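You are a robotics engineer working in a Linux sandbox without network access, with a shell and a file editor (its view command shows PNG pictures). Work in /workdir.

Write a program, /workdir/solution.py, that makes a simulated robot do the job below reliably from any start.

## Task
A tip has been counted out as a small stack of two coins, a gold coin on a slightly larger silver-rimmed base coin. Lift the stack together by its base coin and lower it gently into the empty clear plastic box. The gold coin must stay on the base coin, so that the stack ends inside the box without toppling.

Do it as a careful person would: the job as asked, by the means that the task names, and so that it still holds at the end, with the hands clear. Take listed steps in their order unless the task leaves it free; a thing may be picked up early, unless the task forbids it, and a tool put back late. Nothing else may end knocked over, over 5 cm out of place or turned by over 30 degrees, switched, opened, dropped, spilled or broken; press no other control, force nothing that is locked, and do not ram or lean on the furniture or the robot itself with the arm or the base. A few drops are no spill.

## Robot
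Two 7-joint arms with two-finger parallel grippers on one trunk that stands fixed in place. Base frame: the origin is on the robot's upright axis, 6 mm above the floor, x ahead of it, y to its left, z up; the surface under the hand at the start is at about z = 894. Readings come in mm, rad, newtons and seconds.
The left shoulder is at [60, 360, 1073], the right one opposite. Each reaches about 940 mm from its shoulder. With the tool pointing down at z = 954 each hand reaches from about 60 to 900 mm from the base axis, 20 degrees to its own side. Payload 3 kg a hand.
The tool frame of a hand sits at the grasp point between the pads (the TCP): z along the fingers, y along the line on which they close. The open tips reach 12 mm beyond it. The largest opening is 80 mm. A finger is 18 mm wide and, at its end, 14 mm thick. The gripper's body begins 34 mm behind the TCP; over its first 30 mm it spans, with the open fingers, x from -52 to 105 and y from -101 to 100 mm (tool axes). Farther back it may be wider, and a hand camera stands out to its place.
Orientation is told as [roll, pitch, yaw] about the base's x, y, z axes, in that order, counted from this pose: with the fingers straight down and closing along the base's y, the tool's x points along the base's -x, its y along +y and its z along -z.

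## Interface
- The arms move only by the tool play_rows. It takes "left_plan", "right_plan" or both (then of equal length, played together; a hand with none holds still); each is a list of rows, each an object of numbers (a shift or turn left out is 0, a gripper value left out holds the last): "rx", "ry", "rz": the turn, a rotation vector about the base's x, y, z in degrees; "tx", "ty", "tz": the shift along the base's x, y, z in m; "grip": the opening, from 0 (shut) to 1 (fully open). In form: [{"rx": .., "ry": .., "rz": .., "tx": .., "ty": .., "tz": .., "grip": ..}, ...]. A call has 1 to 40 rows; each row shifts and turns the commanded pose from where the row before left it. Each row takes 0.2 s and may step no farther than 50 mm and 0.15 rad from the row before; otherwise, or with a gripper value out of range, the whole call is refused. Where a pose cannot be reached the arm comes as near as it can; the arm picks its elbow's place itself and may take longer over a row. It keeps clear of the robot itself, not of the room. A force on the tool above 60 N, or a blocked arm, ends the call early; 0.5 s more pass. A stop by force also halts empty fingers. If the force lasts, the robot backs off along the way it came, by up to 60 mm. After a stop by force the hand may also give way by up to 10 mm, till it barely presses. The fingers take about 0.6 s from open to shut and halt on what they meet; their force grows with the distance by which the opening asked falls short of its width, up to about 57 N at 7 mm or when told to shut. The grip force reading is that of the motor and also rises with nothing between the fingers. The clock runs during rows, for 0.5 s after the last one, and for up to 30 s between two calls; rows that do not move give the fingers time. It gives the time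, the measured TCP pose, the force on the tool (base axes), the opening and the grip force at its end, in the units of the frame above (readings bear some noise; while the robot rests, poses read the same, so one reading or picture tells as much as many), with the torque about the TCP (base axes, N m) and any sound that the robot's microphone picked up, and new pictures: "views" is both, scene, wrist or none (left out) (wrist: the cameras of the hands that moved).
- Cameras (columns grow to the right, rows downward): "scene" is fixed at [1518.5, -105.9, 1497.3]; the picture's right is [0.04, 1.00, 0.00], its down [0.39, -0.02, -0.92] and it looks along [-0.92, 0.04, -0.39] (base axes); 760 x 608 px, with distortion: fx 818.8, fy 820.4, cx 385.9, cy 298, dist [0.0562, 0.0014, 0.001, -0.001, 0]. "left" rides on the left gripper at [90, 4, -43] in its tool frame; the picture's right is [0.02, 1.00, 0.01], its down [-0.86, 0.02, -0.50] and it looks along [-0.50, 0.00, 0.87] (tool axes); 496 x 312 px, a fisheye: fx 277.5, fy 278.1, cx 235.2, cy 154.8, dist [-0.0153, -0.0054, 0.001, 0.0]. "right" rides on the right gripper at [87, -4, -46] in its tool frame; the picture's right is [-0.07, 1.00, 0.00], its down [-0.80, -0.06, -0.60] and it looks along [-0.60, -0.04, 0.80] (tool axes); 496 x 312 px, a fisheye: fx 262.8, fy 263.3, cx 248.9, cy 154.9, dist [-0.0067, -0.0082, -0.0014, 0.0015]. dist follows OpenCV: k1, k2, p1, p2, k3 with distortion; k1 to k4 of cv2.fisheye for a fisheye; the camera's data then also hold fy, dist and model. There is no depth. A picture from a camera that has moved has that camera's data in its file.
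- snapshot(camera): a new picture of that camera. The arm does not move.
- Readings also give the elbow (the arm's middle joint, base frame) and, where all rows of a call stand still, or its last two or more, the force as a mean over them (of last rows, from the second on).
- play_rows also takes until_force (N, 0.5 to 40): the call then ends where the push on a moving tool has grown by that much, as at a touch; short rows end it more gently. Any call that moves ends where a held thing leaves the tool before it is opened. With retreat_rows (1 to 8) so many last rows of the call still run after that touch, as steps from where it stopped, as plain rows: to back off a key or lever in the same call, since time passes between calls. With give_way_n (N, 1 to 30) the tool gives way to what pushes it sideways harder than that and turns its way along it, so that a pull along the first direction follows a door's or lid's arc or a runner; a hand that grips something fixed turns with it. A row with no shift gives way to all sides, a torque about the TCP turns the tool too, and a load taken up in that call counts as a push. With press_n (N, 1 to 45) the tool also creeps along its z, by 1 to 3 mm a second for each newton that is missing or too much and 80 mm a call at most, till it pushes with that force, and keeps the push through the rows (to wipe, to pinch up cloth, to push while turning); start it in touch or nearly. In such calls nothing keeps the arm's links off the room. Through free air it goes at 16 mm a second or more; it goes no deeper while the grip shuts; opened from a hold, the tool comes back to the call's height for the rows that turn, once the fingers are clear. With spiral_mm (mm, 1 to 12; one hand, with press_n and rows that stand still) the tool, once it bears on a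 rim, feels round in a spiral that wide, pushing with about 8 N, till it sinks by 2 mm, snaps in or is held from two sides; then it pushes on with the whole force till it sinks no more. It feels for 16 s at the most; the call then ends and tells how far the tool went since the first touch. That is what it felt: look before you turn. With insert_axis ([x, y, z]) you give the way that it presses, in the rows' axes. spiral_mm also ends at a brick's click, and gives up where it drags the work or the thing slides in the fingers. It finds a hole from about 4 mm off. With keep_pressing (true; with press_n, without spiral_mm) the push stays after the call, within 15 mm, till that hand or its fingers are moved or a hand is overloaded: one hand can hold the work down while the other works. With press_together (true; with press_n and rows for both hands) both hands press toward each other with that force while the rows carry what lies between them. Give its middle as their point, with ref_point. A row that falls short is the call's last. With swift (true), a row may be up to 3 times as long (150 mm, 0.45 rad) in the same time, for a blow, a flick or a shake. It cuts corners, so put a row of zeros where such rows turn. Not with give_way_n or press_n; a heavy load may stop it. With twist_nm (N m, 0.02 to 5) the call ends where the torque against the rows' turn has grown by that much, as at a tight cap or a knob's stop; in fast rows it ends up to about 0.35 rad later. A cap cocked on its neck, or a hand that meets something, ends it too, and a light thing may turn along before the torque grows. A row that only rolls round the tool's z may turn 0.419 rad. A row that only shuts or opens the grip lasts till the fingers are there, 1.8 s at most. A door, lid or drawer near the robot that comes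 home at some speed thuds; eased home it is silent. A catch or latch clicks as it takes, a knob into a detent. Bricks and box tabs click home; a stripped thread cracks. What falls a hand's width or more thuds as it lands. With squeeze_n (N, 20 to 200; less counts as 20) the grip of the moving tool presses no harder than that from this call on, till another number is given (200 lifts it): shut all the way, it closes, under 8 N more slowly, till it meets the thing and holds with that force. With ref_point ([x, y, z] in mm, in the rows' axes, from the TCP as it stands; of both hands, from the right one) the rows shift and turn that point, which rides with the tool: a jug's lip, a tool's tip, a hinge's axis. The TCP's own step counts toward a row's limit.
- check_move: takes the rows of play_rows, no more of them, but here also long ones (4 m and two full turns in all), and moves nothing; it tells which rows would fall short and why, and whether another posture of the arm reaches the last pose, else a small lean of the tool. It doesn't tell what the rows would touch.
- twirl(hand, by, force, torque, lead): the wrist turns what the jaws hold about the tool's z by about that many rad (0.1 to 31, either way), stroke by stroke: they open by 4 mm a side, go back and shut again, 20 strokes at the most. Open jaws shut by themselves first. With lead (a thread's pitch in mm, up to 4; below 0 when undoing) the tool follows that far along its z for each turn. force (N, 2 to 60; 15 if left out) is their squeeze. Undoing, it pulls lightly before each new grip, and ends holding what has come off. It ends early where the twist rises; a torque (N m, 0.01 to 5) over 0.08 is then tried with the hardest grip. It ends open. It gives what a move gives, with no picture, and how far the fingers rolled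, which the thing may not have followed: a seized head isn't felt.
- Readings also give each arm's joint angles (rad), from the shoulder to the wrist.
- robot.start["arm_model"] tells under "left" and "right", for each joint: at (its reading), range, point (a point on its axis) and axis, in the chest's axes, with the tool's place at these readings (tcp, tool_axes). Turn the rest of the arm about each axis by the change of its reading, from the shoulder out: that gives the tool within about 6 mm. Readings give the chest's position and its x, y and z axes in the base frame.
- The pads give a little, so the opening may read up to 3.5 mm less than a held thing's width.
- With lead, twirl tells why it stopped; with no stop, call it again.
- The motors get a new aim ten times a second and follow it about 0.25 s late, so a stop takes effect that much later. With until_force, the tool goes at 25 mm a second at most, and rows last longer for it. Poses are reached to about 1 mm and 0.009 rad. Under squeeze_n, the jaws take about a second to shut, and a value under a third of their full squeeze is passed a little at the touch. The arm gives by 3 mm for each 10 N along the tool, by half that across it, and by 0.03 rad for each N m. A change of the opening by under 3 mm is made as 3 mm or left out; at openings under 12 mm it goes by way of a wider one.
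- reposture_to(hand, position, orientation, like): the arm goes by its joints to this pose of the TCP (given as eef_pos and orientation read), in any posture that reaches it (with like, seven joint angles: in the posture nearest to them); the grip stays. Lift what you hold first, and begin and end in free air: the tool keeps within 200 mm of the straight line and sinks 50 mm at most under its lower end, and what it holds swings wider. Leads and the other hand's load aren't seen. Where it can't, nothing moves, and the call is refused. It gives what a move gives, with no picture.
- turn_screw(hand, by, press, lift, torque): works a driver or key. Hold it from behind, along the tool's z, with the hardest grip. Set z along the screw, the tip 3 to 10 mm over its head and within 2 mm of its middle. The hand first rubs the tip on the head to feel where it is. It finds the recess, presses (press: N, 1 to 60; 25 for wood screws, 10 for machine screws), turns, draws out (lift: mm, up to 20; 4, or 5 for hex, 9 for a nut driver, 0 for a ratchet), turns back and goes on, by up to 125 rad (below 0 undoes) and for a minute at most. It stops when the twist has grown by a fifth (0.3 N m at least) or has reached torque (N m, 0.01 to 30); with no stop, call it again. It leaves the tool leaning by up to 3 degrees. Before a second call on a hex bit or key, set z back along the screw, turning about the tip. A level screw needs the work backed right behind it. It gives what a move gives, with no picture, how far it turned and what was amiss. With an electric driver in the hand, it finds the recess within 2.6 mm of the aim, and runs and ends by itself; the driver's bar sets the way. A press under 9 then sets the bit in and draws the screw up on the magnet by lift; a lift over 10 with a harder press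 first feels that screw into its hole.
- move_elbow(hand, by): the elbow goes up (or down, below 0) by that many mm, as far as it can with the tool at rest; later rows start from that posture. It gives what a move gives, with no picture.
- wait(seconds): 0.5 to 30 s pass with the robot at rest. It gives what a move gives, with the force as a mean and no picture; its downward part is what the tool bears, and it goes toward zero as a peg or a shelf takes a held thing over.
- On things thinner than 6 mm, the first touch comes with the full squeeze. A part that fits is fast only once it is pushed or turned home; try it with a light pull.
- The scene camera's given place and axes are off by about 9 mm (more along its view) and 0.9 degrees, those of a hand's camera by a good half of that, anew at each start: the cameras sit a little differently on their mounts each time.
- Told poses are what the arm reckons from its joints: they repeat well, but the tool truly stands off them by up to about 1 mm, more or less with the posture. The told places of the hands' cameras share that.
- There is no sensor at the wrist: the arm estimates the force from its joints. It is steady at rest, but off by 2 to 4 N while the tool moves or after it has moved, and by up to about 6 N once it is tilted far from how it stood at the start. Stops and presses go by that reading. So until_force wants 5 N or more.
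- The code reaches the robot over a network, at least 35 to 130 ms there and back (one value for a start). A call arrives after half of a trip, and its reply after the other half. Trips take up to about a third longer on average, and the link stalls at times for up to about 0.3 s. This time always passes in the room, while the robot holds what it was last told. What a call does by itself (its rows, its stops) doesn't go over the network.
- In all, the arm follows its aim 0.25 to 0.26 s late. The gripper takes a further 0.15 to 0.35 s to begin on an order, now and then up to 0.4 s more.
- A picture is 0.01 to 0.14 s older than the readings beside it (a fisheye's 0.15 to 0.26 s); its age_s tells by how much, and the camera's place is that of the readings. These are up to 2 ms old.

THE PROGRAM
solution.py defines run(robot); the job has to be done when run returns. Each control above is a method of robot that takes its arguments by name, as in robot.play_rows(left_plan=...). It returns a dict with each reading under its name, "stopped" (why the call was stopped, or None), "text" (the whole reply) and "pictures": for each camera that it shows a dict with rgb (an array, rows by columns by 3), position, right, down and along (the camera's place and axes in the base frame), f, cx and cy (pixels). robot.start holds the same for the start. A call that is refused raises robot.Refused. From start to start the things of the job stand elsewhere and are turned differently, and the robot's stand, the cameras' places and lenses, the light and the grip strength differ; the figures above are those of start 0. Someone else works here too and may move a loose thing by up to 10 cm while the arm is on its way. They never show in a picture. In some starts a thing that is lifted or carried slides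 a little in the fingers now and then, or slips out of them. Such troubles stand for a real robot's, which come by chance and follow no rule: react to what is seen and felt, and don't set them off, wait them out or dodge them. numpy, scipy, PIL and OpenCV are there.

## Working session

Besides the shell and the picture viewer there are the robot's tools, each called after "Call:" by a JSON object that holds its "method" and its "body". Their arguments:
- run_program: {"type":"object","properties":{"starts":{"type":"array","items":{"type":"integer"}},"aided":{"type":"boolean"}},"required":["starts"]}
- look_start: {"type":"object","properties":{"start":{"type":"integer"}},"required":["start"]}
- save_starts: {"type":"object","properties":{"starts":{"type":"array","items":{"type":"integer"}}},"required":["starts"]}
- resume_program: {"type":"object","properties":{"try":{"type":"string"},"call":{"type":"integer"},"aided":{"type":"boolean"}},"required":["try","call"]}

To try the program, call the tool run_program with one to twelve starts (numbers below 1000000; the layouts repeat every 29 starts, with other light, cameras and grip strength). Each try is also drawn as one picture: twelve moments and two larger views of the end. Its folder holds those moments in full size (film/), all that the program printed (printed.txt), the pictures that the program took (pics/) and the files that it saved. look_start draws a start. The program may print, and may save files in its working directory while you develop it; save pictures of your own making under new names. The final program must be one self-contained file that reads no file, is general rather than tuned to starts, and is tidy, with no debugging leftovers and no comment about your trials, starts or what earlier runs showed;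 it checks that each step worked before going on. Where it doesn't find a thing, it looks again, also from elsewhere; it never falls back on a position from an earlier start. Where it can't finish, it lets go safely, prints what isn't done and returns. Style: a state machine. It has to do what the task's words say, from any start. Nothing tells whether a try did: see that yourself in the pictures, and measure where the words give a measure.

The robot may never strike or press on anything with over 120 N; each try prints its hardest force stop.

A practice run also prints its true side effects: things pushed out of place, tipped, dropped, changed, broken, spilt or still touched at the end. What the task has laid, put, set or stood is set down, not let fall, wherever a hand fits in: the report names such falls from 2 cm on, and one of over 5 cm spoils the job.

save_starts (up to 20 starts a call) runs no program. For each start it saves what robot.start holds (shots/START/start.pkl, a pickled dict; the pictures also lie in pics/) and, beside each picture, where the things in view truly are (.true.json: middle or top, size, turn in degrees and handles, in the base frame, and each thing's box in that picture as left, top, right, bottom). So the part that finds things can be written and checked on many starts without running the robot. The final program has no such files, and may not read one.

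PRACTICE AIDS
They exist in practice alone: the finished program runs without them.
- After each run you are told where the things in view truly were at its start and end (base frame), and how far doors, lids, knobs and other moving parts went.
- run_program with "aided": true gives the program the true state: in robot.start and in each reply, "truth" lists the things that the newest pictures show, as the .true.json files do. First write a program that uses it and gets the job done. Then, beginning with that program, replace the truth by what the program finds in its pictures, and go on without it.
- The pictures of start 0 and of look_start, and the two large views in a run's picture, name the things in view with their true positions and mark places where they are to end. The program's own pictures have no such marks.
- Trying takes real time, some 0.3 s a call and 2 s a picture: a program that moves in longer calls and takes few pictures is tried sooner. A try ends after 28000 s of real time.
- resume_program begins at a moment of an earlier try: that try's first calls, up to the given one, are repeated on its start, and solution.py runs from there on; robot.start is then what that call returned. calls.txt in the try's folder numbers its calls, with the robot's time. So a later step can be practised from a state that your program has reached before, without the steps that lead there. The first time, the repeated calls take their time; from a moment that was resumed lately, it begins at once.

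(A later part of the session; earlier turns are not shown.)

```bash
cd /workdir && ls && cat build.sh dev.sh && wc -l src/* && cat src/a_head.py src/b_view.py
```

```text
build.sh
collect.py
data.py
dev.sh
dropbody.py
drops.py
drops2.py
droptest.py
exp_deep.py
exp_drop.py
exp_hold.py
exp_in.py
expbase.py
harness.py
holds.py
lg.py
lib0.py
mont.py
mounts.pkl
pics
pv.py
replay.py
runs
shots
sol.py
solution.py
src
src_v13
start0
t_box.py
t_box2.py
t_coin.py
t_sep.py
t_v.py
tr.py
trc.py
v
cat src/*.py > sol.py
sh build.sh; cat sol.py harness.py $1 > solution.py; python -c "import solution"
   41 src/a_head.py
  154 src/b_view.py
  122 src/c_box.py
  145 src/d_coin.py
   35 src/e_plan.py
  151 src/f_hand.py
  491 src/g_job.py
 1139 total
"""Lift a stack of two coins by its base coin and lower it into the clear box.

The hand camera finds the coins and the box; its mount is calibrated on the coins on the way.
The fingertips feel for the surface under the stack, so that they close on the base coin.
They then go into the box along its diagonal until the hand meets the rim, and open there.

Lengths are in mm and angles in rad, in the robot's base frame.
"""
from collections import Counter, deque
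from dataclasses import dataclass
from enum import Enum, auto
from functools import cached_property

import cv2
import numpy as np
from scipy import ndimage
from scipy.optimize import least_squares
from scipy.spatial.transform import Rotation

# The things of the job.
GOLD_RADIUS, GOLD_THICK = 12.1, 2.4
BASE_RADIUS, BASE_THICK = 12.9, 2.2
CORE_RADIUS = 9.2                   # the yellow middle of the base coin
STACK_TOP = 10.5                    # of the stack on its pad, over the counter
BOX_HALF, BOX_HEIGHT, BOX_WALL = 45.0, 88.0, 2.0
SLOT_HALF, SILL_HEIGHT = 20.0, 12.0
ROUGH_COUNTER_Z = 900.0             # until it has been measured

# The robot.
SHOULDERS = {"left": np.array([60.0, 360.0, 1073.0]), "right": np.array([60.0, -360.0, 1073.0])}
TIP = 12.0                          # the fingertips, under the TCP
PALM = 34.0                         # the hand's body, over the TCP
BODY_PARTS = (((0, 0), (32, 104)), ((0, 0), (52, 18)), ((-70, 0), (55, 30)))  # middles, half sizes
FINGER_CORNERS = np.array([[10, 41], [10, -41], [-10, 41], [-10, -41]])
FIRM_GRIP, LIGHT_GRIP = 35.0, 20.0  # N
PAD_GIVE = 1.7                      # by which the opening reads under a held coin's width

# Heights of the TCP over the counter.
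SURVEY_HEIGHT = 230.0
TRAVEL_HEIGHT = 135.0
CARRY_HEIGHT = BOX_HEIGHT + TIP + 12.0


# ------------------------------------------------------------------ geometry

def heading(angle):
    return np.stack([np.cos(angle), np.sin(angle)], -1)


def bearing(xy):
    return np.arctan2(xy[..., 1], xy[..., 0])


def at_height(xy, z):
    xy = np.asarray(xy, float)
    return np.concatenate([xy, np.broadcast_to(z, xy.shape[:-1])[..., None]], -1)


def turned(xy, angle):
    c, s = np.cos(angle), np.sin(angle)
    xy = np.asarray(xy, float)
    return np.stack([c * xy[..., 0] - s * xy[..., 1], s * xy[..., 0] + c * xy[..., 1]], -1)


def wrapped(angle, period):
    return (angle + period / 2) % period - period / 2


def length(vectors):
    return np.linalg.norm(vectors, axis=-1)


def lattice(*axes):
    return np.stack(np.meshgrid(*axes, indexing="ij"), -1)


def square_grid(centre, half, step):
    offsets = np.arange(-half, half + step / 2, step)
    return lattice(centre[0] + offsets, centre[1] + offsets)


def peaks(score, spacing, count):
    """Indices of the highest local maxima of a map."""
    cells = np.argwhere((score == ndimage.maximum_filter(score, spacing)) & (score > 0))
    return [tuple(cell) for cell in cells[np.argsort(-score[tuple(cells.T)])[:count]]]


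def blurred(image, sigma):
    return cv2.GaussianBlur(image, (0, 0), sigma)


# ------------------------------------------------------------------- cameras

LINE_TURNS = 16


def log_tones(rgb):
    """Brightness, yellowness and redness, on a log scale so that a shadow keeps the colour."""
    r, g, b = np.moveaxis(np.log(rgb.astype(np.float32) + 12), -1, 0)
    return np.stack([(r + g + b) / 3, (r + g) / 2 - b, r - g], -1)


class View:
    """A picture and its camera. `mount` corrects the camera's told place and axes."""

    def __init__(self, picture, mount=None):
        self.picture = picture
        self.mount = np.zeros(6) if mount is None else mount
        self.rgb = np.asarray(picture["rgb"], np.float32)

    def pose(self, mount=None):
        mount = self.mount if mount is None else mount
        axes = np.array([self.picture[key] for key in ("right", "down", "along")], float)
        origin = np.asarray(self.picture["position"], float) + mount[:3] @ axes
        return origin, Rotation.from_rotvec(mount[3:]).as_matrix() @ axes

    def project(self, points, mount=None):
        p = self.picture
        origin, axes = self.pose(mount)
        x, y, z = np.moveaxis((points - origin) @ axes.T, -1, 0)
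        k = np.r_[p.get("dist", []), np.zeros(5)]
        if p.get("model") == "fisheye":
            r = np.hypot(x, y) + 1e-9
            angle = np.minimum(np.arctan2(r, z), 1.6)
            a2 = angle * angle
            gain = angle * (1 + a2 * (k[0] + a2 * (k[1] + a2 * (k[2] + a2 * k[3])))) / r
            u, v = x * gain, y * gain
        else:
            x, y = (np.clip(w / np.maximum(z, 1.0), -2, 2) for w in (x, y))
            r2 = x * x + y * y
            gain = 1 + r2 * (k[0] + r2 * (k[1] + r2 * k[4]))
            u = x * gain + 2 * k[2] * x * y + k[3] * (r2 + 2 * x * x)
            v = y * gain + 2 * k[3] * x * y + k[2] * (r2 + 2 * y * y)
        return np.stack([p["cx"] + p["f"] * u, p["cy"] + p.get("fy", p["f"]) * v], -1)

    def shows(self, pixels, margin=3):
        size = np.array(self.rgb.shape[1::-1])
        return np.all((pixels > margin) & (pixels < size - 1 - margin), -1)

    @staticmethod
    def sample(image, pixels):
        """The image at a two-dimensional array of pixel places."""
        return cv2.remap(image, pixels.astype(np.float32), None, cv2.INTER_LINEAR,
                         borderMode=cv2.BORDER_REPLICATE)

    @cached_property
    def tones(self):
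        return log_tones(self.rgb)

    @cached_property
    def bare(self):
        """1 where the picture is as light and as pale as the counter, else 0."""
        tones = blurred(self.tones, 1.5)
        light = tones[..., 0] > np.percentile(tones[..., 0], 65)
        change = tones - np.median(tones[light], 0)
        pale = (change[..., 0] > -0.6) & (length(change[..., 1:]) < 0.2)
        return cv2.erode(pale.astype(np.float32), np.ones((3, 3)))

    @cached_property
    def line_maps(self):
        """Thin dark or bluish lines on a plain ground: one map per direction, stacked."""
        smooth = blurred(self.rgb, 0.7)
        ground = log_tones(cv2.medianBlur(smooth.round().astype(np.uint8), 11))
        detail = log_tones(smooth) - ground
        signal = -detail[..., 0] - 2.0 * detail[..., 1]
        signal = np.maximum(signal, np.maximum(-2.5 * detail[..., 1], 0.5 * detail[..., 0]))
        lit = ground[..., 0] > np.percentile(ground[..., 0], 75) - 1.2
        noise = 1.5 * np.median(np.abs(detail[..., 0] + 2.0 * detail[..., 1])[lit])
        lines = np.clip((signal - noise) / (0.03 + 2 * noise), 0, 1) * lit
        busy = cv2.medianBlur(cv2.convertScaleAbs(detail[..., 0], alpha=1000), 19) / 1000
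        plain = 1 / (1 + (np.maximum(busy - noise / 2, 0) / 0.022) ** 4)
        offsets = lattice(*[np.arange(-12, 13)] * 2)[..., ::-1]
        maps = []
        for turn in range(LINE_TURNS):
            along, across = np.moveaxis(turned(offsets, -turn * np.pi / LINE_TURNS), -1, 0)
            core, flank = (np.exp(-along ** 2 / 32 - across ** 2 / (2 * w * w)) for w in (0.8, 5))
            kernel = core / core.sum() - 1.3 * flank / flank.sum()
            maps.append(2 * cv2.filter2D(lines, -1, kernel) * plain)
        return np.vstack(maps).astype(np.float32)

    def line_strength(self, pixels, directions):
        """How much the picture looks like a thin line along the given pixel directions."""
        turn = np.round(bearing(directions) * LINE_TURNS / np.pi) % LINE_TURNS
        stacked = pixels.copy()
        stacked[..., 1] += turn * len(self.rgb)
        return self.sample(self.line_maps, stacked) * self.shows(pixels)


def clutter(views, points):
    """Which of the points none of the views looks through on to the bare counter."""
    free = np.zeros(points.shape[:-1], bool)
    for view in views:
        pixels = view.project(points)
        free |= view.shows(pixels) & (view.sample(view.bare, pixels) > 0.5)
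    return ~free
```

```bash
cd /workdir && cat src/c_box.py src/d_coin.py
```

```text
# ------------------------------------------------------- finding the clear box

@dataclass
class Box:
    xy: np.ndarray
    yaw: float              # the way that the slotted wall faces
    foot: float
    score: float = 0.0
    views: tuple = ()       # that it was fitted to

    @property
    def rim(self):
        return self.foot + BOX_HEIGHT

    @property
    def pose(self):
        return np.r_[self.xy, self.yaw, self.foot]

    def shifted(self, shift):
        return Box(self.xy + shift, self.yaw, self.foot)

    def floor(self):
        """A grid of points over the ground that the box stands on."""
        return self.xy + turned(square_grid((0, 0), BOX_HALF + BOX_WALL / 2, 4), self.yaw)

    def distance(self, xy):
        """Distance from the outside of the walls, negative within them."""
        beyond = np.abs(turned(xy - self.xy, -self.yaw)) - (BOX_HALF + BOX_WALL / 2)
        return length(np.maximum(beyond, 0)) + np.minimum(beyond.max(-1), 0)


def box_wireframe():
    """Points on the cut edges of the clear walls, and the edges' directions there."""
    a, s, top, sill = BOX_HALF, SLOT_HALF, BOX_HEIGHT, SILL_HEIGHT
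    edges = [((-a, -a, top), (-a, a, top)), ((a, -a, sill), (a, a, sill))]
    for side in (-1, 1):
        y, slot = side * a, side * s
        edges += [((-a, y, top), (a, y, top)), ((a, y, top), (a, slot, top)),
                  ((a, y, sill), (a, y, top)), ((a, slot, sill), (a, slot, top))]
    points, directions = [], []
    for first, last in np.array(edges):
        span = length(last - first)
        count = int(span / (4 if first[2] == top else 9))
        points += [first + (last - first) * (n + 0.5) / count for n in range(count)]
        directions += [(last - first) / span] * count
    return np.array(points), np.array(directions)


WIRE_POINTS, WIRE_DIRECTIONS = box_wireframe()


def wire_strengths(view, poses):
    """How well each wireframe point lies on a line in the view, for rows of (x, y, yaw, foot)."""
    def pixels(points):
        xy = turned(points[None, :, :2], poses[:, 2:3]) + poses[:, None, :2]
        return view.project(at_height(xy, points[:, 2] + poses[:, 3:4]))

    here = pixels(WIRE_POINTS)
    return view.line_strength(here, pixels(WIRE_POINTS + WIRE_DIRECTIONS) - here)


def box_scores(views, poses):
    return np.mean([wire_strengths(view, poses).mean(1) for view in views], 0)


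def shows_box(view, box):
    """Whether the view has lines where this box has its edges, both lengthwise and crosswise."""
    strengths = wire_strengths(view, box.pose[None])[0]
    weaker = min(strengths[np.abs(WIRE_DIRECTIONS[:, axis]) > 0.5].mean() for axis in (0, 1))
    return strengths.mean() > 0.2 and weaker > 0.1


def refine_box(views, box, step=2.0, free_height=False):
    """Climb to the best wireframe pose near the given one."""
    pose = box.pose
    near = np.arange(-2, 3)
    moves = lattice(near, near, near / 50, [-2, 0, 2] if free_height else [0]).reshape(-1, 4)
    sight = at_height(box.xy, box.rim) - views[0].pose()[0]
    moves[:, :2] += moves[:, 3:] * sight[:2] / min(sight[2], -50)
    while step > 0.4:
        scores = box_scores(views, pose + moves * step)
        pose = pose + moves[scores.argmax()] * step
        step *= 0.6
    return Box(pose[:2], pose[2], pose[3], scores.max(), tuple(views))


def rim_candidates(view, centre, half, rim, count):
    """Places and turns at which four lines at the rim's height make up the box's square."""
    step, turns = 1.5, 22
    grid = square_grid(centre, half + 66, step)
    pixels = view.project(at_height(grid, rim))
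    down, across = np.gradient(pixels, axis=(0, 1))
    size = 2 * int(66 / step) + 1
    sides = []
    for angle in np.arange(2 * turns) * np.pi / (2 * turns):
        strength = view.line_strength(pixels, down * np.cos(angle) + across * np.sin(angle))
        kernel = np.zeros((size, size), np.float32)
        line = np.linspace(-BOX_HALF, BOX_HALF, 120)[:, None] * heading(angle) / step
        np.add.at(kernel, tuple(np.round(line + size // 2).astype(int).T), 1 / 120)
        lines = cv2.filter2D(strength.astype(np.float32), -1, kernel)
        lines = np.sqrt(np.maximum(cv2.dilate(lines, np.ones((3, 3))), 0) + 0.06)
        offset = np.round(heading(angle + np.pi / 2) * BOX_HALF / step).astype(int)
        sides.append(np.roll(lines, offset, (0, 1)) * np.roll(lines, -offset, (0, 1)))
    squares = np.array(sides[:turns]) * np.array(sides[turns:])
    best = squares.max(0) * (np.abs(grid - centre).max(-1) <= half)
    return [(grid[cell], squares[:, cell[0], cell[1]].argmax() * np.pi / (2 * turns))
            for cell in peaks(best, 9, count)]


def find_boxes(view, centre, half, foot, free_height=False, count=8):
    """What might be the box within `half` of `centre`, the likeliest first."""
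    boxes = []
    near = np.arange(-2, 3)
    turns = np.add.outer(np.arange(4) * np.pi / 2, [-0.025, 0, 0.025]).ravel()
    moves = lattice(1.5 * near, 1.5 * near, turns, [0]).reshape(-1, 4)
    for xy, yaw in rim_candidates(view, centre, half, foot + BOX_HEIGHT, count):
        poses = np.r_[xy, yaw, foot] + moves
        x, y, yaw, _ = poses[box_scores([view], poses).argmax()]
        boxes.append(refine_box([view], Box(np.array([x, y]), yaw, foot), free_height=free_height))
    return sorted(boxes, key=lambda box: -box.score)


# --------------------------------------------------------- finding the coins

@dataclass
class Disc:
    """A round yellow patch: the gold coin, or the middle of the base coin."""
    view: View
    place: np.ndarray
    pixel: np.ndarray
    radius: float
    roundness: float        # the share of the outline that lies on the circle
    level: float            # the yellowness at the outline
    glare: bool

    @property
    def xy(self):
        return self.place[:2]


@dataclass
class Coin:
    """A coin's top, as worked out from several sightings."""
    place: np.ndarray
    sightings: list

    @property
    def xy(self):
        return self.place[:2]

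    def outlines(self):
        """The sightings measured anew, at the coin's place and with the corrected camera."""
        discs = [measure_disc(disc.view, self.xy, self.place[2]) for disc in self.sightings]
        return [disc for disc in discs if disc]

    def has_radius(self, radius):
        radii = [disc.radius for disc in self.outlines()]
        return bool(radii) and -1.9 < np.median(radii) - radius < 1.0

    def base_offset(self):
        """From this gold coin to the base coin, if that shows under or beside it; else None."""
        offsets = [core_offset(disc) for disc in self.outlines()]
        shown = [offset for offset in offsets if offset is not None]
        return np.median(shown, 0) if 2 * len(shown) > len(offsets) else None


def fit_circle(points, tolerance):
    """Centre, radius and share of points of the circle that most of an outline lies on."""
    def through(chosen):
        a, b, c = np.linalg.lstsq(at_height(2 * chosen, 1.0), (chosen ** 2).sum(1), rcond=None)[0]
        return np.array([a, b]), np.sqrt(max(c + a * a + b * b, 0))

    def near(centre, radius):
        return np.abs(length(points - centre) - radius) < tolerance

    count = len(points)
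    triples = [(n + gap * np.arange(3)) % count
               for gap in (count // 3, count // 5) for n in range(0, count, 2)]
    inliers = max((near(*through(points[triple])) for triple in triples), key=np.sum)
    centre, radius = through(points[inliers])
    return centre, radius, near(centre, radius).mean()


def measure_disc(view, xy, z):
    """The round yellow patch about this place, or None."""
    origin = view.pose()[0]
    slant = (xy - origin[:2]) / (origin[2] - z)
    pixel_size = length(at_height(xy, z) - origin) / view.picture["f"]
    spokes = heading(np.arange(48) * np.pi / 24)
    radii = np.arange(0, 22, 0.2)
    for _ in range(3):
        pixels = view.project(at_height(xy + spokes[:, None] * radii[:, None], z))
        if not view.shows(pixels[:, radii < GOLD_RADIUS], 1).all():
            return None
        brightness, yellow, _ = np.moveaxis(view.sample(view.tones, pixels), -1, 0)
        inside, around = yellow[:, radii < 8], np.median(yellow[:, radii > 17])
        contrast = np.median(inside) - around
        if contrast < 0.12:
            return None
        level = around + contrast / 2
        beyond = (yellow < level) & (radii > 6)
        beyond[:, -1] = True
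        reach = radii[beyond.argmax(1)] - np.abs(spokes @ slant) * GOLD_THICK / 2
        shift, radius, roundness = fit_circle(spokes * reach[:, None], 0.4 + 0.4 * pixel_size)
        if not 7 < radius < 15.5:
            return None
        xy = xy + shift
    shade = np.percentile(view.tones[..., 0], 75) - np.median(brightness[:, radii > 17])
    if roundness < 0.5 or shade > 1.0:
        return None
    glare = np.percentile(yellow[:, radii < radius - 2.5], 3) < around + 0.6 * contrast
    place = at_height(xy, z)
    return Disc(view, place, view.project(place), radius, roundness, level, glare)


def disc_kernel(radius, size, offset=(0, 0)):
    return (length(lattice(*[np.arange(-size, size + 1)] * 2) - offset) <= radius).astype(np.float32)


def find_discs(view, centre, half, z):
    """The coin-sized yellow discs within `half` of `centre`, the roundest first."""
    step = 1.5
    grid = square_grid(centre, half + 20, step)
    pixels = view.project(at_height(grid, z))
    yellow = view.sample(view.tones, pixels)[..., 1]
    kernel = disc_kernel(8 / step, 6)
    soft = blurred(yellow, 1.5)
    ring = [np.roll(soft, np.round(spoke * 18 / step).astype(int), (0, 1))
            for spoke in heading(np.arange(12) * np.pi / 6)]
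    score = cv2.filter2D(yellow, -1, kernel / kernel.sum()) - np.sort(ring, 0)[-4] - 0.1
    score *= view.shows(pixels) & (np.abs(grid - centre).max(-1) <= half)
    discs = []
    for cell in peaks(score, 9, 25):
        disc = measure_disc(view, grid[cell], z)
        if disc and all(length(disc.xy - other.xy) > 8 for other in discs):
            discs.append(disc)
    return sorted(discs, key=lambda disc: -disc.roundness)


def core_offset(gold):
    """From the gold disc to a base coin's yellow middle that shows near it, or None."""
    step = 0.5
    offsets = square_grid((0, 0), 56, step)
    pixels = gold.view.project(gold.place + at_height(offsets, 0.0))
    yellow = gold.view.sample(gold.view.tones, pixels)[..., 1]
    votes = np.where(yellow > gold.level, 1.0, -1.0) * (length(offsets) > gold.radius + 1.5)
    area = cv2.filter2D(votes, -1, disc_kernel(CORE_RADIUS / step, 20)) * step ** 2
    area *= length(offsets) < 45
    return offsets[np.unravel_index(area.argmax(), area.shape)] if area.max() > 12 else None


def triangulate(discs, z, z_spread, mount, mount_spread):
    """The coin's place, the camera's mount error and the worst misfit among the sightings."""
    sizes = [length(d.place - d.view.pose()[0]) / d.view.picture["f"] for d in discs]

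    def misfits(guess):
        return np.array([(disc.view.project(guess[:3], guess[3:]) - disc.pixel) * size
                         for disc, size in zip(discs, sizes)])

    def residuals(guess):
        priors = np.r_[(guess[2] - z) / z_spread, (guess[3:] - mount) / mount_spread]
        return np.r_[misfits(guess).ravel() / 0.4, priors]

    fit = least_squares(residuals, np.r_[discs[-1].place, mount], x_scale="jac").x
    return fit[:3], fit[3:], length(misfits(fit)).max()
```

```bash
cd /workdir && cat src/e_plan.py src/f_hand.py
```

```text
# ---------------------------------------------------- choosing the hand's turn

YAWS = np.radians(np.arange(-170, 171, 2.0))


def body_gap(points, xy, yaw):
    """The level distance of points from the body of a hand that stands at xy."""
    local = turned(points - xy, -yaw)
    return np.min([length(np.maximum(np.abs(local - middle) - half, 0))
                   for middle, half in BODY_PARTS], 0)


def crowding(views, xy, z):
    """For each of YAWS, the area (cm^2) of what may stand in the body's way at this height."""
    step = 5.0
    grid = square_grid(xy, 140, step)
    taken = clutter(views, at_height(grid, z))
    past_front_edge = np.logical_or.accumulate(~taken, 0)
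    overlap = np.maximum(1 - body_gap(grid[taken & past_front_edge], xy, YAWS[:, None]) / 10, 0)
    return overlap.sum(1) * (step / 10) ** 2


def box_gaps(box, xy):
    """For each of YAWS, the gap between the box and the body of a hand beside it."""
    floor = box.floor()
    walls = np.vstack([floor[0], floor[-1], floor[:, 0], floor[:, -1]])
    return body_gap(walls, xy, YAWS[:, None]).min(1)


def finger_gaps(box, xy):
    """For each of YAWS, the gap between the box's walls and the fingers inside it."""
    corners = xy + turned(FINGER_CORNERS, YAWS[:, None])
    return -box.distance(corners).max(1) - BOX_WALL


# --------------------------------------------------------------------- the arms

class Slipped(Exception):
    """A coin has left the fingers."""


class Blocked(Exception):
    """The hand did not get where it was sent."""


class Load(Enum):
    NOTHING = auto()
    GOLD = auto()
    STACK = auto()


class Hand:
    """One arm, with its tool pointing straight down, and its camera."""

    MOUNT_SPREAD = np.array([6, 6, 6, 0.012, 0.012, 0.012])
    PAUSE = [{"tx": 0.0}] * 2

    def __init__(self, robot, side):
        self.robot, self.side, self.reply = robot, side, robot.start
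        self.shoulder = SHOULDERS[side]
        self.load = Load.NOTHING
        self.mount = np.zeros(6)        # shared by all views of this camera
        self.calibrated = False

    def reading(self, name):
        return np.array(self.reply[f"{self.side}_{name}"], float)

    @property
    def xy(self):
        return self.reading("eef_pos")[:2]

    @property
    def z(self):
        return self.reading("eef_pos")[2]

    @property
    def yaw(self):
        return self.reading("orientation")[2]

    def spare_reach(self, xy, z):
        """How much farther than this place the arm reaches."""
        arm, wrist_out, wrist_up = 706, 88, 210
        reach = np.sqrt(arm ** 2 - (z + wrist_up - self.shoulder[2]) ** 2) + wrist_out
        return reach - length(xy - self.shoulder[:2])

    def within_reach(self, xy, z):
        outward = (xy - self.shoulder[:2]) / length(xy - self.shoulder[:2])
        return xy + outward * min(self.spare_reach(xy, z) - 15, 0)

    def can_turn(self, xy, yaw):
        """Whether the last joint has the range for this turn at this place."""
        model = self.robot.start["arm_model"][self.side]
        low, high = model["range"][-1]
        joint = np.sign(model["axis"][-1][2]) * (yaw - bearing(xy - self.shoulder[:2]))
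        return (low + 0.2 < joint) & (joint < high - 0.2)

    def felt_load(self):
        """What the opening says is between the shut fingers."""
        radius = (self.reading("grip_width") + PAD_GIVE) / 2
        if self.reading("grip_force") < 5 or not GOLD_RADIUS - 1 < radius < BASE_RADIUS + 1:
            return Load.NOTHING
        return Load.STACK if radius > (GOLD_RADIUS + BASE_RADIUS) / 2 else Load.GOLD

    def play(self, rows, **options):
        for first in range(0, len(rows), 40):
            plan = {f"{self.side}_plan": rows[first:first + 40]}
            self.reply = self.robot.play_rows(**plan, **options)
            if self.load not in (Load.NOTHING, self.felt_load()):
                self.load = self.felt_load()
                raise Slipped
            if self.reply["stopped"]:
                return

    def rows_through(self, legs):
        """Rows for straight legs (xy, z, yaw, mm a row), which start, bend and end softly."""
        steps, here = [], np.r_[self.xy, self.z, self.yaw]
        for xy, z, yaw, stride in legs:
            change, here = np.r_[xy, z, yaw] - here, np.r_[xy, z, yaw]
            count = int(max(length(change[:3]) / stride, abs(change[3]) / 0.14)) + 1
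            steps += [np.r_[change[:3] / 1000, np.degrees(change[3])] / count] * count
        steps = ndimage.convolve1d(np.pad(steps, ((1, 1), (0, 0))), [0.25, 0.5, 0.25], axis=0)
        rows = [dict(zip(("tx", "ty", "tz", "rz"), step)) for step in steps.tolist()]
        lean = np.degrees(turned(self.reading("orientation")[:2], self.yaw))
        rows[0]["rx"], rows[0]["ry"] = (-lean).tolist()
        return rows

    def move(self, xy, z, yaw, above=0.0, stride=40, views="none"):
        """Move through free air, first straight up if the hand is lower than `above`."""
        rise = [(self.xy, above, self.yaw, min(stride, 33))] if self.z < above - 3 else []
        settle = self.PAUSE[:1] if views != "none" else []
        self.play(self.rows_through(rise + [(xy, z, yaw, stride)]) + settle, views=views)
        if length(at_height(xy, z) - self.reading("eef_pos")) > 6 or abs(yaw - self.yaw) > 0.06:
            raise Blocked

    def sink_to(self, xy, z):
        """Go down through what should be free air. A real obstacle stops a second try too."""
        for stride in (5, 2):
            self.play(self.rows_through([(xy, z, self.yaw, stride)]), until_force=6)
            if not self.reply["stopped"]:
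                return
        raise Blocked

    def touch_down(self, xy, z, doubt):
        """Go down over xy, creeping at last, to a touch that is due within `doubt` of z.

        The force reading can feign a touch, so an early one counts only if it repeats.
        """
        last_stop = np.inf
        for _ in range(5):
            legs = [(xy, min(self.z, z + doubt), self.yaw, 5), (xy, z - doubt - 5, self.yaw, 1)]
            self.play(self.rows_through(legs), until_force=5)
            repeated, last_stop = last_stop - self.z < 0.8, self.z
            if not self.reply["stopped"] or (repeated and self.z > z + doubt + 5):
                break
            if repeated or (self.load is not Load.NOTHING and self.z < z + 1.5):
                return
        raise Blocked

    def look(self):
        if self.reply is self.robot.start or not self.reply.get("pictures"):
            self.play(self.PAUSE, views="wrist")
        return View(self.reply["pictures"][self.side], self.mount)

    def shut(self, force):
        self.play([{"grip": 0.0}] + self.PAUSE, squeeze_n=force)
        self.load = self.felt_load()

    def open(self, width):
        self.load = Load.NOTHING
        self.play(self.PAUSE + [{"grip": width / 80}] + self.PAUSE, squeeze_n=LIGHT_GRIP)

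    def park(self):
        place = self.shoulder + (320, self.shoulder[1] / 3, 180)
        self.move(place[:2], place[2], 0.0)

    def locate(self, sightings, z, z_spread=8.0):
        """The coin that these sightings agree on, or None. Corrects the camera's mount."""
        prior = self.mount if self.calibrated else np.zeros(6)
        spread = self.MOUNT_SPREAD * (0.03 if self.calibrated else 1)
        place, mount, misfit = triangulate(sightings, z, z_spread, prior, spread)
        if misfit > 1.5 or abs(place[2] - z) > 25 or length(mount / self.MOUNT_SPREAD) > 5:
            return None
        self.mount[:] = mount
        return Coin(place, sightings)
```

```bash
cd /workdir && cat src/g_job.py
```

```text
# ------------------------------------------------------------ the state machine

class State(Enum):
    SURVEY = auto()
    DECIDE = auto()
    FIND_GOLD = auto()
    FIND_BOX = auto()
    APPROACH = auto()
    GRIP = auto()
    CARRY = auto()
    LOWER = auto()
    RELEASE = auto()
    FINISH = auto()
    # for when something has slipped or been moved
    AFTER_SLIP = auto()
    AFTER_BLOCK = auto()
    GLANCE_FOR_BASE = auto()
    FIND_BASE = auto()
    RESTACK = auto()
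    PUT_BACK = auto()
    HAND_OVER = auto()
    MAKE_ROOM = auto()
    RETURN_BOX = auto()
    GIVE_UP = auto()
    END = auto()


class Job:
    """Each state is the method of its name, which returns the next state."""

    MAX_VISITS = 20
    SEARCH_SPOTS = [np.array([x, y], float) for x in (680, 540) for y in (0, 220, -220)]
    COIN_LOOKS = ((0.7, 190), (-0.7, 135), (0.8, 135), (0.0, 135), (1.3, 150), (-1.3, 150),
                  (0.35, 170), (-0.35, 170))        # the hand's turn and height

    def __init__(self, robot):
        self.robot = robot
        self.hands = [Hand(robot, side) for side in SHOULDERS]
        self.hand = None
        self.counter = ROUGH_COUNTER_Z
        self.views = deque(maxlen=10)       # the latest views from above
        self.gold = self.base = self.box = None
        self.coin_hints, self.box_hints = [], []
        self.aim = None                     # where the fingers go down next
        self.pick_up = None                 # the hand's place and turn at its last grip
        self.tried_yaws = []                # since the last grip that found a coin
        self.apart = False                  # the gold coin is not on the base coin
        self.base_last_seen = None
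        self.shaken = False                 # the coins may lie off each other's centre
        self.cross_yaw = None               # the turn for the second of two centring grips
        self.box_confirmed = self.box_rechecked = False
        self.box_slid = np.zeros(2)         # how far the hand has moved the box
        self.problem = None

    def run(self):
        state, visits = State.SURVEY, Counter()
        while state is not State.END and visits[State.GIVE_UP] < 3:
            if visits[state] >= self.MAX_VISITS and state is not State.DECIDE:
                state = self.fail(f"the step {state.name} came up too often")
            visits[state] += 1
            try:
                state = getattr(self, state.name.lower())()
            except Slipped:
                state = State.GIVE_UP if self.problem else State.AFTER_SLIP
            except (Blocked, self.robot.Refused):
                state = State.GIVE_UP if self.problem else State.AFTER_BLOCK
        if self.problem:
            print(f"Not done: the coins are not seen stacked in the box; {self.problem}.")
        else:
            print("Done: the coins lie stacked in the box.")

    # The plain way

    def survey(self):
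        """Guess from the first pictures where things are, and take the hand that reaches them."""
        pictures = self.robot.start["pictures"]
        self.views.extend(View(pictures[hand.side], hand.mount) for hand in self.hands)
        views = [*self.views, View(pictures["scene"])]
        ahead, half = np.array([600.0, 0.0]), 330
        discs = [[(disc.xy, disc.roundness ** 4)
                  for disc in find_discs(view, ahead, half, self.counter + STACK_TOP)]
                 for view in views]
        boxes = [[(box.xy, box.score ** 3)
                  for box in find_boxes(view, ahead, half, self.counter, free_height=True)]
                 for view in views]
        self.coin_hints, self.box_hints = self.best_agreed(discs), self.best_agreed(boxes)
        self.take_hand(self.best_hand(self.coin_hints + self.box_hints or [ahead]))
        return State.DECIDE

    def decide(self):
        """Choose the next step by what the hand holds and what is known."""
        load = self.hand.load
        if load is Load.NOTHING and not self.gold:
            return State.FIND_GOLD
        if self.apart and not self.base:
            return State.GLANCE_FOR_BASE if load is Load.GOLD else State.FIND_BASE
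        if not self.box:
            return State.FIND_BOX
        if load is Load.NOTHING:
            return self.decide_pick_up()
        goal = self.base if self.apart else self.box
        if self.spare_reach(self.hand, goal.xy) < 0:
            return State.HAND_OVER
        return State.CARRY if self.box.distance(goal.xy) < 0 else State.RESTACK

    def decide_pick_up(self):
        if self.box.distance(self.gold.xy) < 0:
            return State.RETURN_BOX if length(self.box_slid) > 30 else State.FINISH
        goal = self.base if self.apart else self.box
        for places in ([self.gold.xy, goal.xy], [self.gold.xy]):
            if self.spare_reach(self.hand, places) > 0:
                return State.MAKE_ROOM if self.hemmed_in() else State.APPROACH
            if self.spare_reach(self.best_hand(places), places) > 0:
                self.take_hand(self.best_hand(places))
                return self.look_again(self.gold.xy)
        return self.fail("they are out of reach")

    def find_gold(self):
        self.gold, self.box = self.search_coin(GOLD_RADIUS), None
        if not self.gold:
            return self.fail("the gold coin can't be found")
        if self.pick_up is None:
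            self.counter = self.gold.place[2] - STACK_TOP
        offset = self.gold.base_offset()
        if offset is not None:
            self.apart = length(offset) > BASE_RADIUS
            self.base = Coin(at_height(self.gold.xy + offset, self.gold.place[2] - 1), [])
        return State.DECIDE

    def find_box(self):
        """Take for the box only what shows as one from two sides."""
        for spot in self.box_hints + self.SEARCH_SPOTS:
            first = self.look_from(spot, 200, -0.4)
            guesses = find_boxes(first, spot, 180, self.counter, free_height=True)
            for guess in [guess for guess in guesses if shows_box(first, guess)][:2]:
                views = [self.look_from(guess.xy, 170, 0.4), first]
                options = find_boxes(views[0], guess.xy, 120, guess.foot)[:2] + [guess]
                box = max((refine_box(views, option, free_height=True) for option in options),
                          key=lambda option: option.score)
                if box.score > 0.3 and all(shows_box(view, box) for view in views):
                    self.box, self.box_hints, self.counter = box, [box.xy], box.foot
                    return State.DECIDE
        return self.fail("the box can't be found")

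    def approach(self):
        """Bring the open fingers down over the gold coin, checking that it is still there."""
        hand, shift, wanted_yaw = self.hand, np.zeros(2), self.cross_yaw
        if self.base and length(self.base.xy - self.gold.xy) < 55:
            offset = self.base.xy - self.gold.xy
            if self.apart:      # keep the fingers off the base coin
                wanted_yaw = bearing(offset)
            else:               # let them push the coins into line
                shift, wanted_yaw, self.shaken = offset / 2, bearing(offset) + np.pi / 2, True
        yaw = self.yaw_beside_box(self.gold.xy, wanted_yaw)
        self.tried_yaws.append(yaw)
        self.travel(self.gold.xy + shift, TRAVEL_HEIGHT, yaw)
        hand.open(40 + 2 * length(shift))
        for height in (TRAVEL_HEIGHT - STACK_TOP, 65, 26):
            hand.sink_to(self.gold.xy + shift, self.gold.place[2] + height)
            disc = measure_disc(hand.look(), self.gold.xy, self.gold.place[2])
            if disc and length(disc.xy - self.gold.xy) > 6:
                return self.look_again(disc.xy)
            if disc and not disc.glare and disc.roundness > 0.8:
                self.gold = hand.locate(self.gold.sightings + [disc], disc.place[2]) or self.gold
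        self.aim = self.gold.xy + shift
        return State.GRIP if disc else self.look_again(self.aim)

    def grip(self):
        """Shut the fingers with their tips on the surface; the opening tells what they hold."""
        hand = self.hand
        top = self.gold.place[2]
        due = top - GOLD_THICK - BASE_THICK + TIP
        hand.touch_down(self.aim, due, doubt=12)
        self.pick_up, error = (hand.xy, hand.z, hand.yaw), hand.z - due
        hand.shut(FIRM_GRIP)
        if hand.load is Load.STACK and not hand.calibrated:
            hand.calibrated = bool(hand.locate(self.gold.sightings, top + error, z_spread=0.3))
            self.box = refine_box(self.box.views, self.box, free_height=True)
            self.counter = self.box.foot
        if hand.load is not Load.NOTHING:
            as_expected = self.apart == (hand.load is Load.GOLD)
            self.apart = hand.load is Load.GOLD
            self.tried_yaws, self.cross_yaw, self.box_rechecked = [], None, False
            if self.shaken and not self.apart:
                self.shaken, self.cross_yaw = False, hand.yaw + np.pi / 2
            elif as_expected:
                return State.DECIDE
        hand.open(40)
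        return self.look_again(hand.xy)

    def carry(self):
        """Lift the load, take it over the box, and check that the box still stands there."""
        aim, yaw = self.way_into_box()
        self.travel(aim, CARRY_HEIGHT, yaw, views="wrist")
        view = self.hand.look()
        seen = refine_box((view, *self.box.views[-2:]), self.box, step=0.8, free_height=True)
        self.box_confirmed = shows_box(view, seen)
        if self.box_confirmed:
            self.box = seen
        elif not self.box_rechecked:
            self.box, self.box_rechecked = None, True
            return self.look_again()
        if self.apart:
            self.base = self.spot_base(view, self.base.xy, 15) or self.base
        self.aim, yaw = self.way_into_box()
        if abs(yaw - self.hand.yaw) > 0.06 or length(self.aim - self.hand.xy) > 4:
            self.travel(self.aim, CARRY_HEIGHT, yaw)
        return State.LOWER

    def lower(self):
        """Go down into the box until the hand's body meets the rim."""
        hand, deepest = self.hand, self.box.rim - PALM
        if self.box_confirmed:
            hand.move(self.aim, deepest + 6, hand.yaw, stride=10)
        hand.touch_down(self.aim, deepest, doubt=3)
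        return State.RELEASE

    def release(self):
        self.hand.open(30)
        self.apart = False
        return self.look_again(self.hand.xy)

    def finish(self):
        if self.apart:
            return self.fail("the gold coin lies in it, but not on the base coin")
        self.withdraw()
        return State.END

    # Recoveries

    def after_slip(self):
        self.shaken = True
        self.apart = self.apart or self.hand.load is Load.GOLD
        return self.look_again(self.hand.xy)

    def after_block(self):
        self.box = None
        return self.look_again()

    def glance_for_base(self):
        """With the gold coin still in the fingers, look for the base coin along the way."""
        hand = self.hand
        here, yaw = hand.xy, np.clip(hand.yaw, -0.4, 0.4)
        self.base = self.spot_base(hand.look(), here, 150)
        for xy, turn in ((here, yaw + 0.5), ((here + self.pick_up[0]) / 2, yaw - 0.4)):
            self.base = self.base or self.spot_base(self.look_from(xy, TRAVEL_HEIGHT, turn), xy, 180)
        return State.DECIDE if self.base else State.PUT_BACK

    def find_base(self):
        """A base coin that shows nowhere may be under the gold coin after all."""
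        self.base = self.search_coin(CORE_RADIUS, not_at=self.gold.xy)
        if self.base:
            self.base_last_seen = self.base.xy
        elif self.base_last_seen is None or length(self.base_last_seen - self.gold.xy) < 20:
            self.apart = False
        else:
            return self.fail("the base coin can't be found")
        return State.DECIDE

    def restack(self):
        """Lay the gold coin back on the base coin."""
        yaw = self.yaw_beside_box(self.base.xy)
        if yaw is None:
            return State.PUT_BACK
        self.travel(self.base.xy, CARRY_HEIGHT, yaw, views="wrist")
        base = self.spot_base(self.hand.look(), self.base.xy, 15, self.base.place[2]) or self.base
        self.set_down(base.xy, base.place[2] + TIP)
        self.shaken, self.apart, self.base_last_seen = True, False, None
        return self.look_again(base.xy)

    def put_back(self):
        """Free the hand by laying its load down where it was picked up."""
        xy, z, yaw = self.pick_up
        self.travel(xy, CARRY_HEIGHT, yaw)
        self.set_down(xy, z)
        return self.look_again(xy)

    def hand_over(self):
        """Lay the load down on a bare spot that both hands reach."""
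        grid = square_grid((560, 0), 150, 5)
        bare = ndimage.distance_transform_edt(
            ~clutter(self.views, at_height(grid, self.counter)), sampling=5)
        reach = [hand.spare_reach(grid, self.counter + TRAVEL_HEIGHT) for hand in self.hands]
        from_pick_up = length(grid - self.pick_up[0])
        off_pad_edge = np.maximum(40 - from_pick_up, from_pick_up - 105)
        room = np.min([bare - 40, self.box.distance(grid) - 70, off_pad_edge, *reach], 0)
        xy = grid[np.unravel_index(room.argmax(), room.shape)]
        yaw = self.yaw_beside_box(xy)
        if room.max() < 0 or yaw is None or not self.reachable(self.box.xy):
            return self.fail("the box is out of reach")
        self.travel(xy, CARRY_HEIGHT, yaw)
        self.set_down(xy, self.counter + TIP + 3)
        return self.look_again(xy)

    def make_room(self):
        """Slide the box away from a coin that has fallen too near it for the hand."""
        box, xy = self.box, self.hemmed_in().xy
        coins = np.array([coin.xy for coin in (self.gold, self.base)
                          if coin and box.distance(coin.xy) > 0])
        kept_off = np.minimum(box.distance(coins), BASE_RADIUS + 8) - 0.5
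        turn_costs = self.turn_costs(xy)

        def cost(shift):
            way = [box.shifted(shift * share) for share in (0.1, 0.3, 0.6, 1)]
            if (any((step.distance(coins) < kept_off).any() for step in way)
                    or self.spare_reach(self.hand, way[-1].xy) < 0):
                return np.inf
            ground = clutter(self.views, at_height(way[-1].floor(), box.foot)).mean()
            best_turn = np.min(turn_costs[box_gaps(way[-1], xy) > 12], initial=np.inf)
            return best_turn + length(shift) / 30 + 60 * ground

        shift = min((distance * way for distance in (25, 45, 65, 85, 110)
                     for way in heading(np.arange(24) * np.pi / 12)), key=cost)
        if cost(shift) == np.inf:
            return self.fail("a coin lies too near the box for the hand")
        self.slide_box(shift)
        return self.look_again(self.gold.xy)

    def return_box(self):
        self.slide_box(-self.box_slid)
        return self.look_again(self.box_hints[0])

    def give_up(self):
        if self.hand.load is not Load.NOTHING:
            self.put_back()
        self.withdraw()
        return State.END

    # What is known

    def fail(self, problem):
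        self.problem = problem
        return State.GIVE_UP

    def hint_at(self, xy):
        """Make this the first place to look for a coin."""
        self.coin_hints = [xy] + [old for old in self.coin_hints if length(old - xy) > 80][:1]

    def look_again(self, xy=None):
        if xy is not None:
            self.hint_at(xy)
        self.gold = self.base = None
        return State.DECIDE

    def spare_reach(self, hand, places):
        return np.min(hand.spare_reach(np.array(places), self.counter + TRAVEL_HEIGHT))

    def best_hand(self, places):
        return max(self.hands, key=lambda hand: self.spare_reach(hand, places))

    def reachable(self, xy, slack=0):
        return self.spare_reach(self.best_hand(xy), xy) > -slack

    def best_agreed(self, finds):
        """From each view's (place, weight) pairs, a list of the place that they back the most."""
        def backing(xy):
            return sum(max((weight / (1 + (length(xy - place) / 50) ** 2) for place, weight in found),
                           default=0) for found in finds)

        places = [xy for found in finds for xy, _ in found if self.reachable(xy, slack=40)]
        return sorted(places, key=backing)[-1:]

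    def hemmed_in(self):
        """A coin so close beside the box that the hand can't get down to it, or None."""
        coins = [self.gold, self.base] if self.apart else [self.gold]
        return next((coin for coin in coins if self.box.distance(coin.xy) > 0
                     and self.yaw_beside_box(coin.xy) is None), None)

    # Looking

    def look_from(self, xy, height, yaw):
        self.travel(self.hand.within_reach(xy, self.counter + height), height, yaw, views="wrist")
        self.views.append(self.hand.look())
        return self.views[-1]

    def search_coin(self, radius, not_at=None):
        """Look from one place after another for the coin with a yellow disc of this radius."""
        hinted = [(spot, yaw) for yaw in (0.0, 0.8) for spot in self.coin_hints]
        for spot, yaw in hinted + [(spot, -0.3) for spot in self.SEARCH_SPOTS]:
            view = self.look_from(spot, SURVEY_HEIGHT, yaw)
            discs = [disc for disc in find_discs(view, spot, 220, self.counter + STACK_TOP - 2)
                     if -3 < disc.radius - radius < 1.5 and self.reachable(disc.xy, slack=40)
                     and (not_at is None or length(disc.xy - not_at) > GOLD_RADIUS)]
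            discs.sort(key=lambda disc: length(disc.xy - spot) / 400 - disc.roundness)
            for disc in discs[:2]:
                coin = self.examine(disc)
                if coin and coin.has_radius(radius):
                    self.hint_at(coin.xy)
                    return coin
        return None

    def examine(self, first):
        """Look at a disc from several sides: the coin that it is, or None."""
        hand = self.hand
        needed, half = (3, 12) if hand.calibrated else (4, 35)
        sightings, place, misses = [] if first.glare else [first], first.place, 0
        for yaw, height in self.COIN_LOOKS:
            if misses > len(sightings) + 1 or not hand.can_turn(place[:2], yaw):
                continue
            discs = find_discs(self.look_from(place[:2], height, yaw), place[:2], half, place[2])
            disc = min(discs, key=lambda disc: length(disc.place - place), default=None)
            if disc is None or disc.glare:
                misses += 1
                continue
            sightings.append(disc)
            coin = hand.locate(sightings, first.place[2])
            if coin is None or len(sightings) == needed:
                return coin
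            place = coin.place
        return None

    def spot_base(self, view, xy, half, z=None):
        """The base coin as one view shows it, or None."""
        for disc in find_discs(view, xy, half, z or self.counter + STACK_TOP / 2):
            coin = Coin(disc.place, [disc])
            if disc.roundness > 0.75 and coin.has_radius(CORE_RADIUS):
                self.base_last_seen = coin.xy
                self.hint_at(coin.xy)
                return coin
        return None

    # Moving

    def take_hand(self, hand):
        if self.hand:
            self.withdraw()
        self.hand = hand
        next(other for other in self.hands if other is not hand).park()

    def travel(self, xy, height, yaw, views="none"):
        self.hand.move(xy, self.counter + height, yaw, self.counter + CARRY_HEIGHT, views=views)

    def withdraw(self):
        xy = self.hand.within_reach(self.hand.xy, self.counter + SURVEY_HEIGHT)
        self.travel(xy, SURVEY_HEIGHT, 0.0)

    def set_down(self, xy, z):
        """Lower the load until it rests, with the TCP at about z, and let go of it."""
        self.hand.touch_down(xy, z, doubt=7)
        self.hand.open(36)

    def slide_box(self, shift):
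        """Take the box by the nearest of its whole walls, and slide it over the counter."""
        hand, box = self.hand, self.box
        walls = box.xy + BOX_HALF * heading(box.yaw + np.arange(1, 4) * np.pi / 2)
        wall = max(walls, key=lambda xy: self.spare_reach(hand, xy))
        yaws = wrapped(bearing(wall - box.xy) + np.array([-0.5, 0.5]) * np.pi, 2 * np.pi)
        self.travel(wall, TRAVEL_HEIGHT, min(yaws[hand.can_turn(wall, yaws)], key=abs))
        hand.open(24)
        hand.sink_to(wall, box.rim - 8)
        hand.shut(LIGHT_GRIP)
        start = hand.xy
        try:
            hand.move(start + shift, hand.z, hand.yaw, stride=6)
        finally:
            self.box, self.box_hints = None, [box.xy + hand.xy - start]
            self.box_slid += hand.xy - start
            hand.open(24)

    def turn_costs(self, xy):
        """For each of YAWS, how ill it suits a hand that goes down to the counter here."""
        costs = np.abs(YAWS) + sum(weight * crowding(self.views, xy, self.counter + height)
                                   for height, weight in ((TIP + PALM, 0.5), (80, 0.1)))
        return np.where(self.hand.can_turn(xy, YAWS), costs, np.inf)

    def yaw_beside_box(self, xy, wanted_yaw=None):
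        """The turn at which the hand best gets down to the counter here, or None."""
        gaps = box_gaps(self.box, xy)
        costs = self.turn_costs(xy) + np.where(gaps > 5, np.maximum(20 - gaps, 0) / 2, np.inf)
        for yaw in self.tried_yaws:
            costs += 3 * np.cos(YAWS - yaw) ** 2
        if wanted_yaw is not None:
            costs += 6 * np.abs(wrapped(YAWS - wanted_yaw, np.pi))
        return YAWS[costs.argmin()] if costs.min() < np.inf else None

    def way_into_box(self):
        """The place and turn for the fingers: at the box's middle, or over a base coin in it."""
        box, hand = self.box, self.hand
        for aim in np.linspace(self.base.xy if self.apart else box.xy, box.xy, 20):
            gaps = np.where(hand.can_turn(aim, YAWS), finger_gaps(box, aim), -np.inf)
            if gaps.max() > 2:
                break
        costs = (np.abs(YAWS - hand.yaw) - 4 * np.minimum(gaps, 7)
                 + 0.1 * crowding(self.views, aim, box.rim - 10))
        return aim, YAWS[costs.argmin()]


def run(robot):
    Job(robot).run()
```

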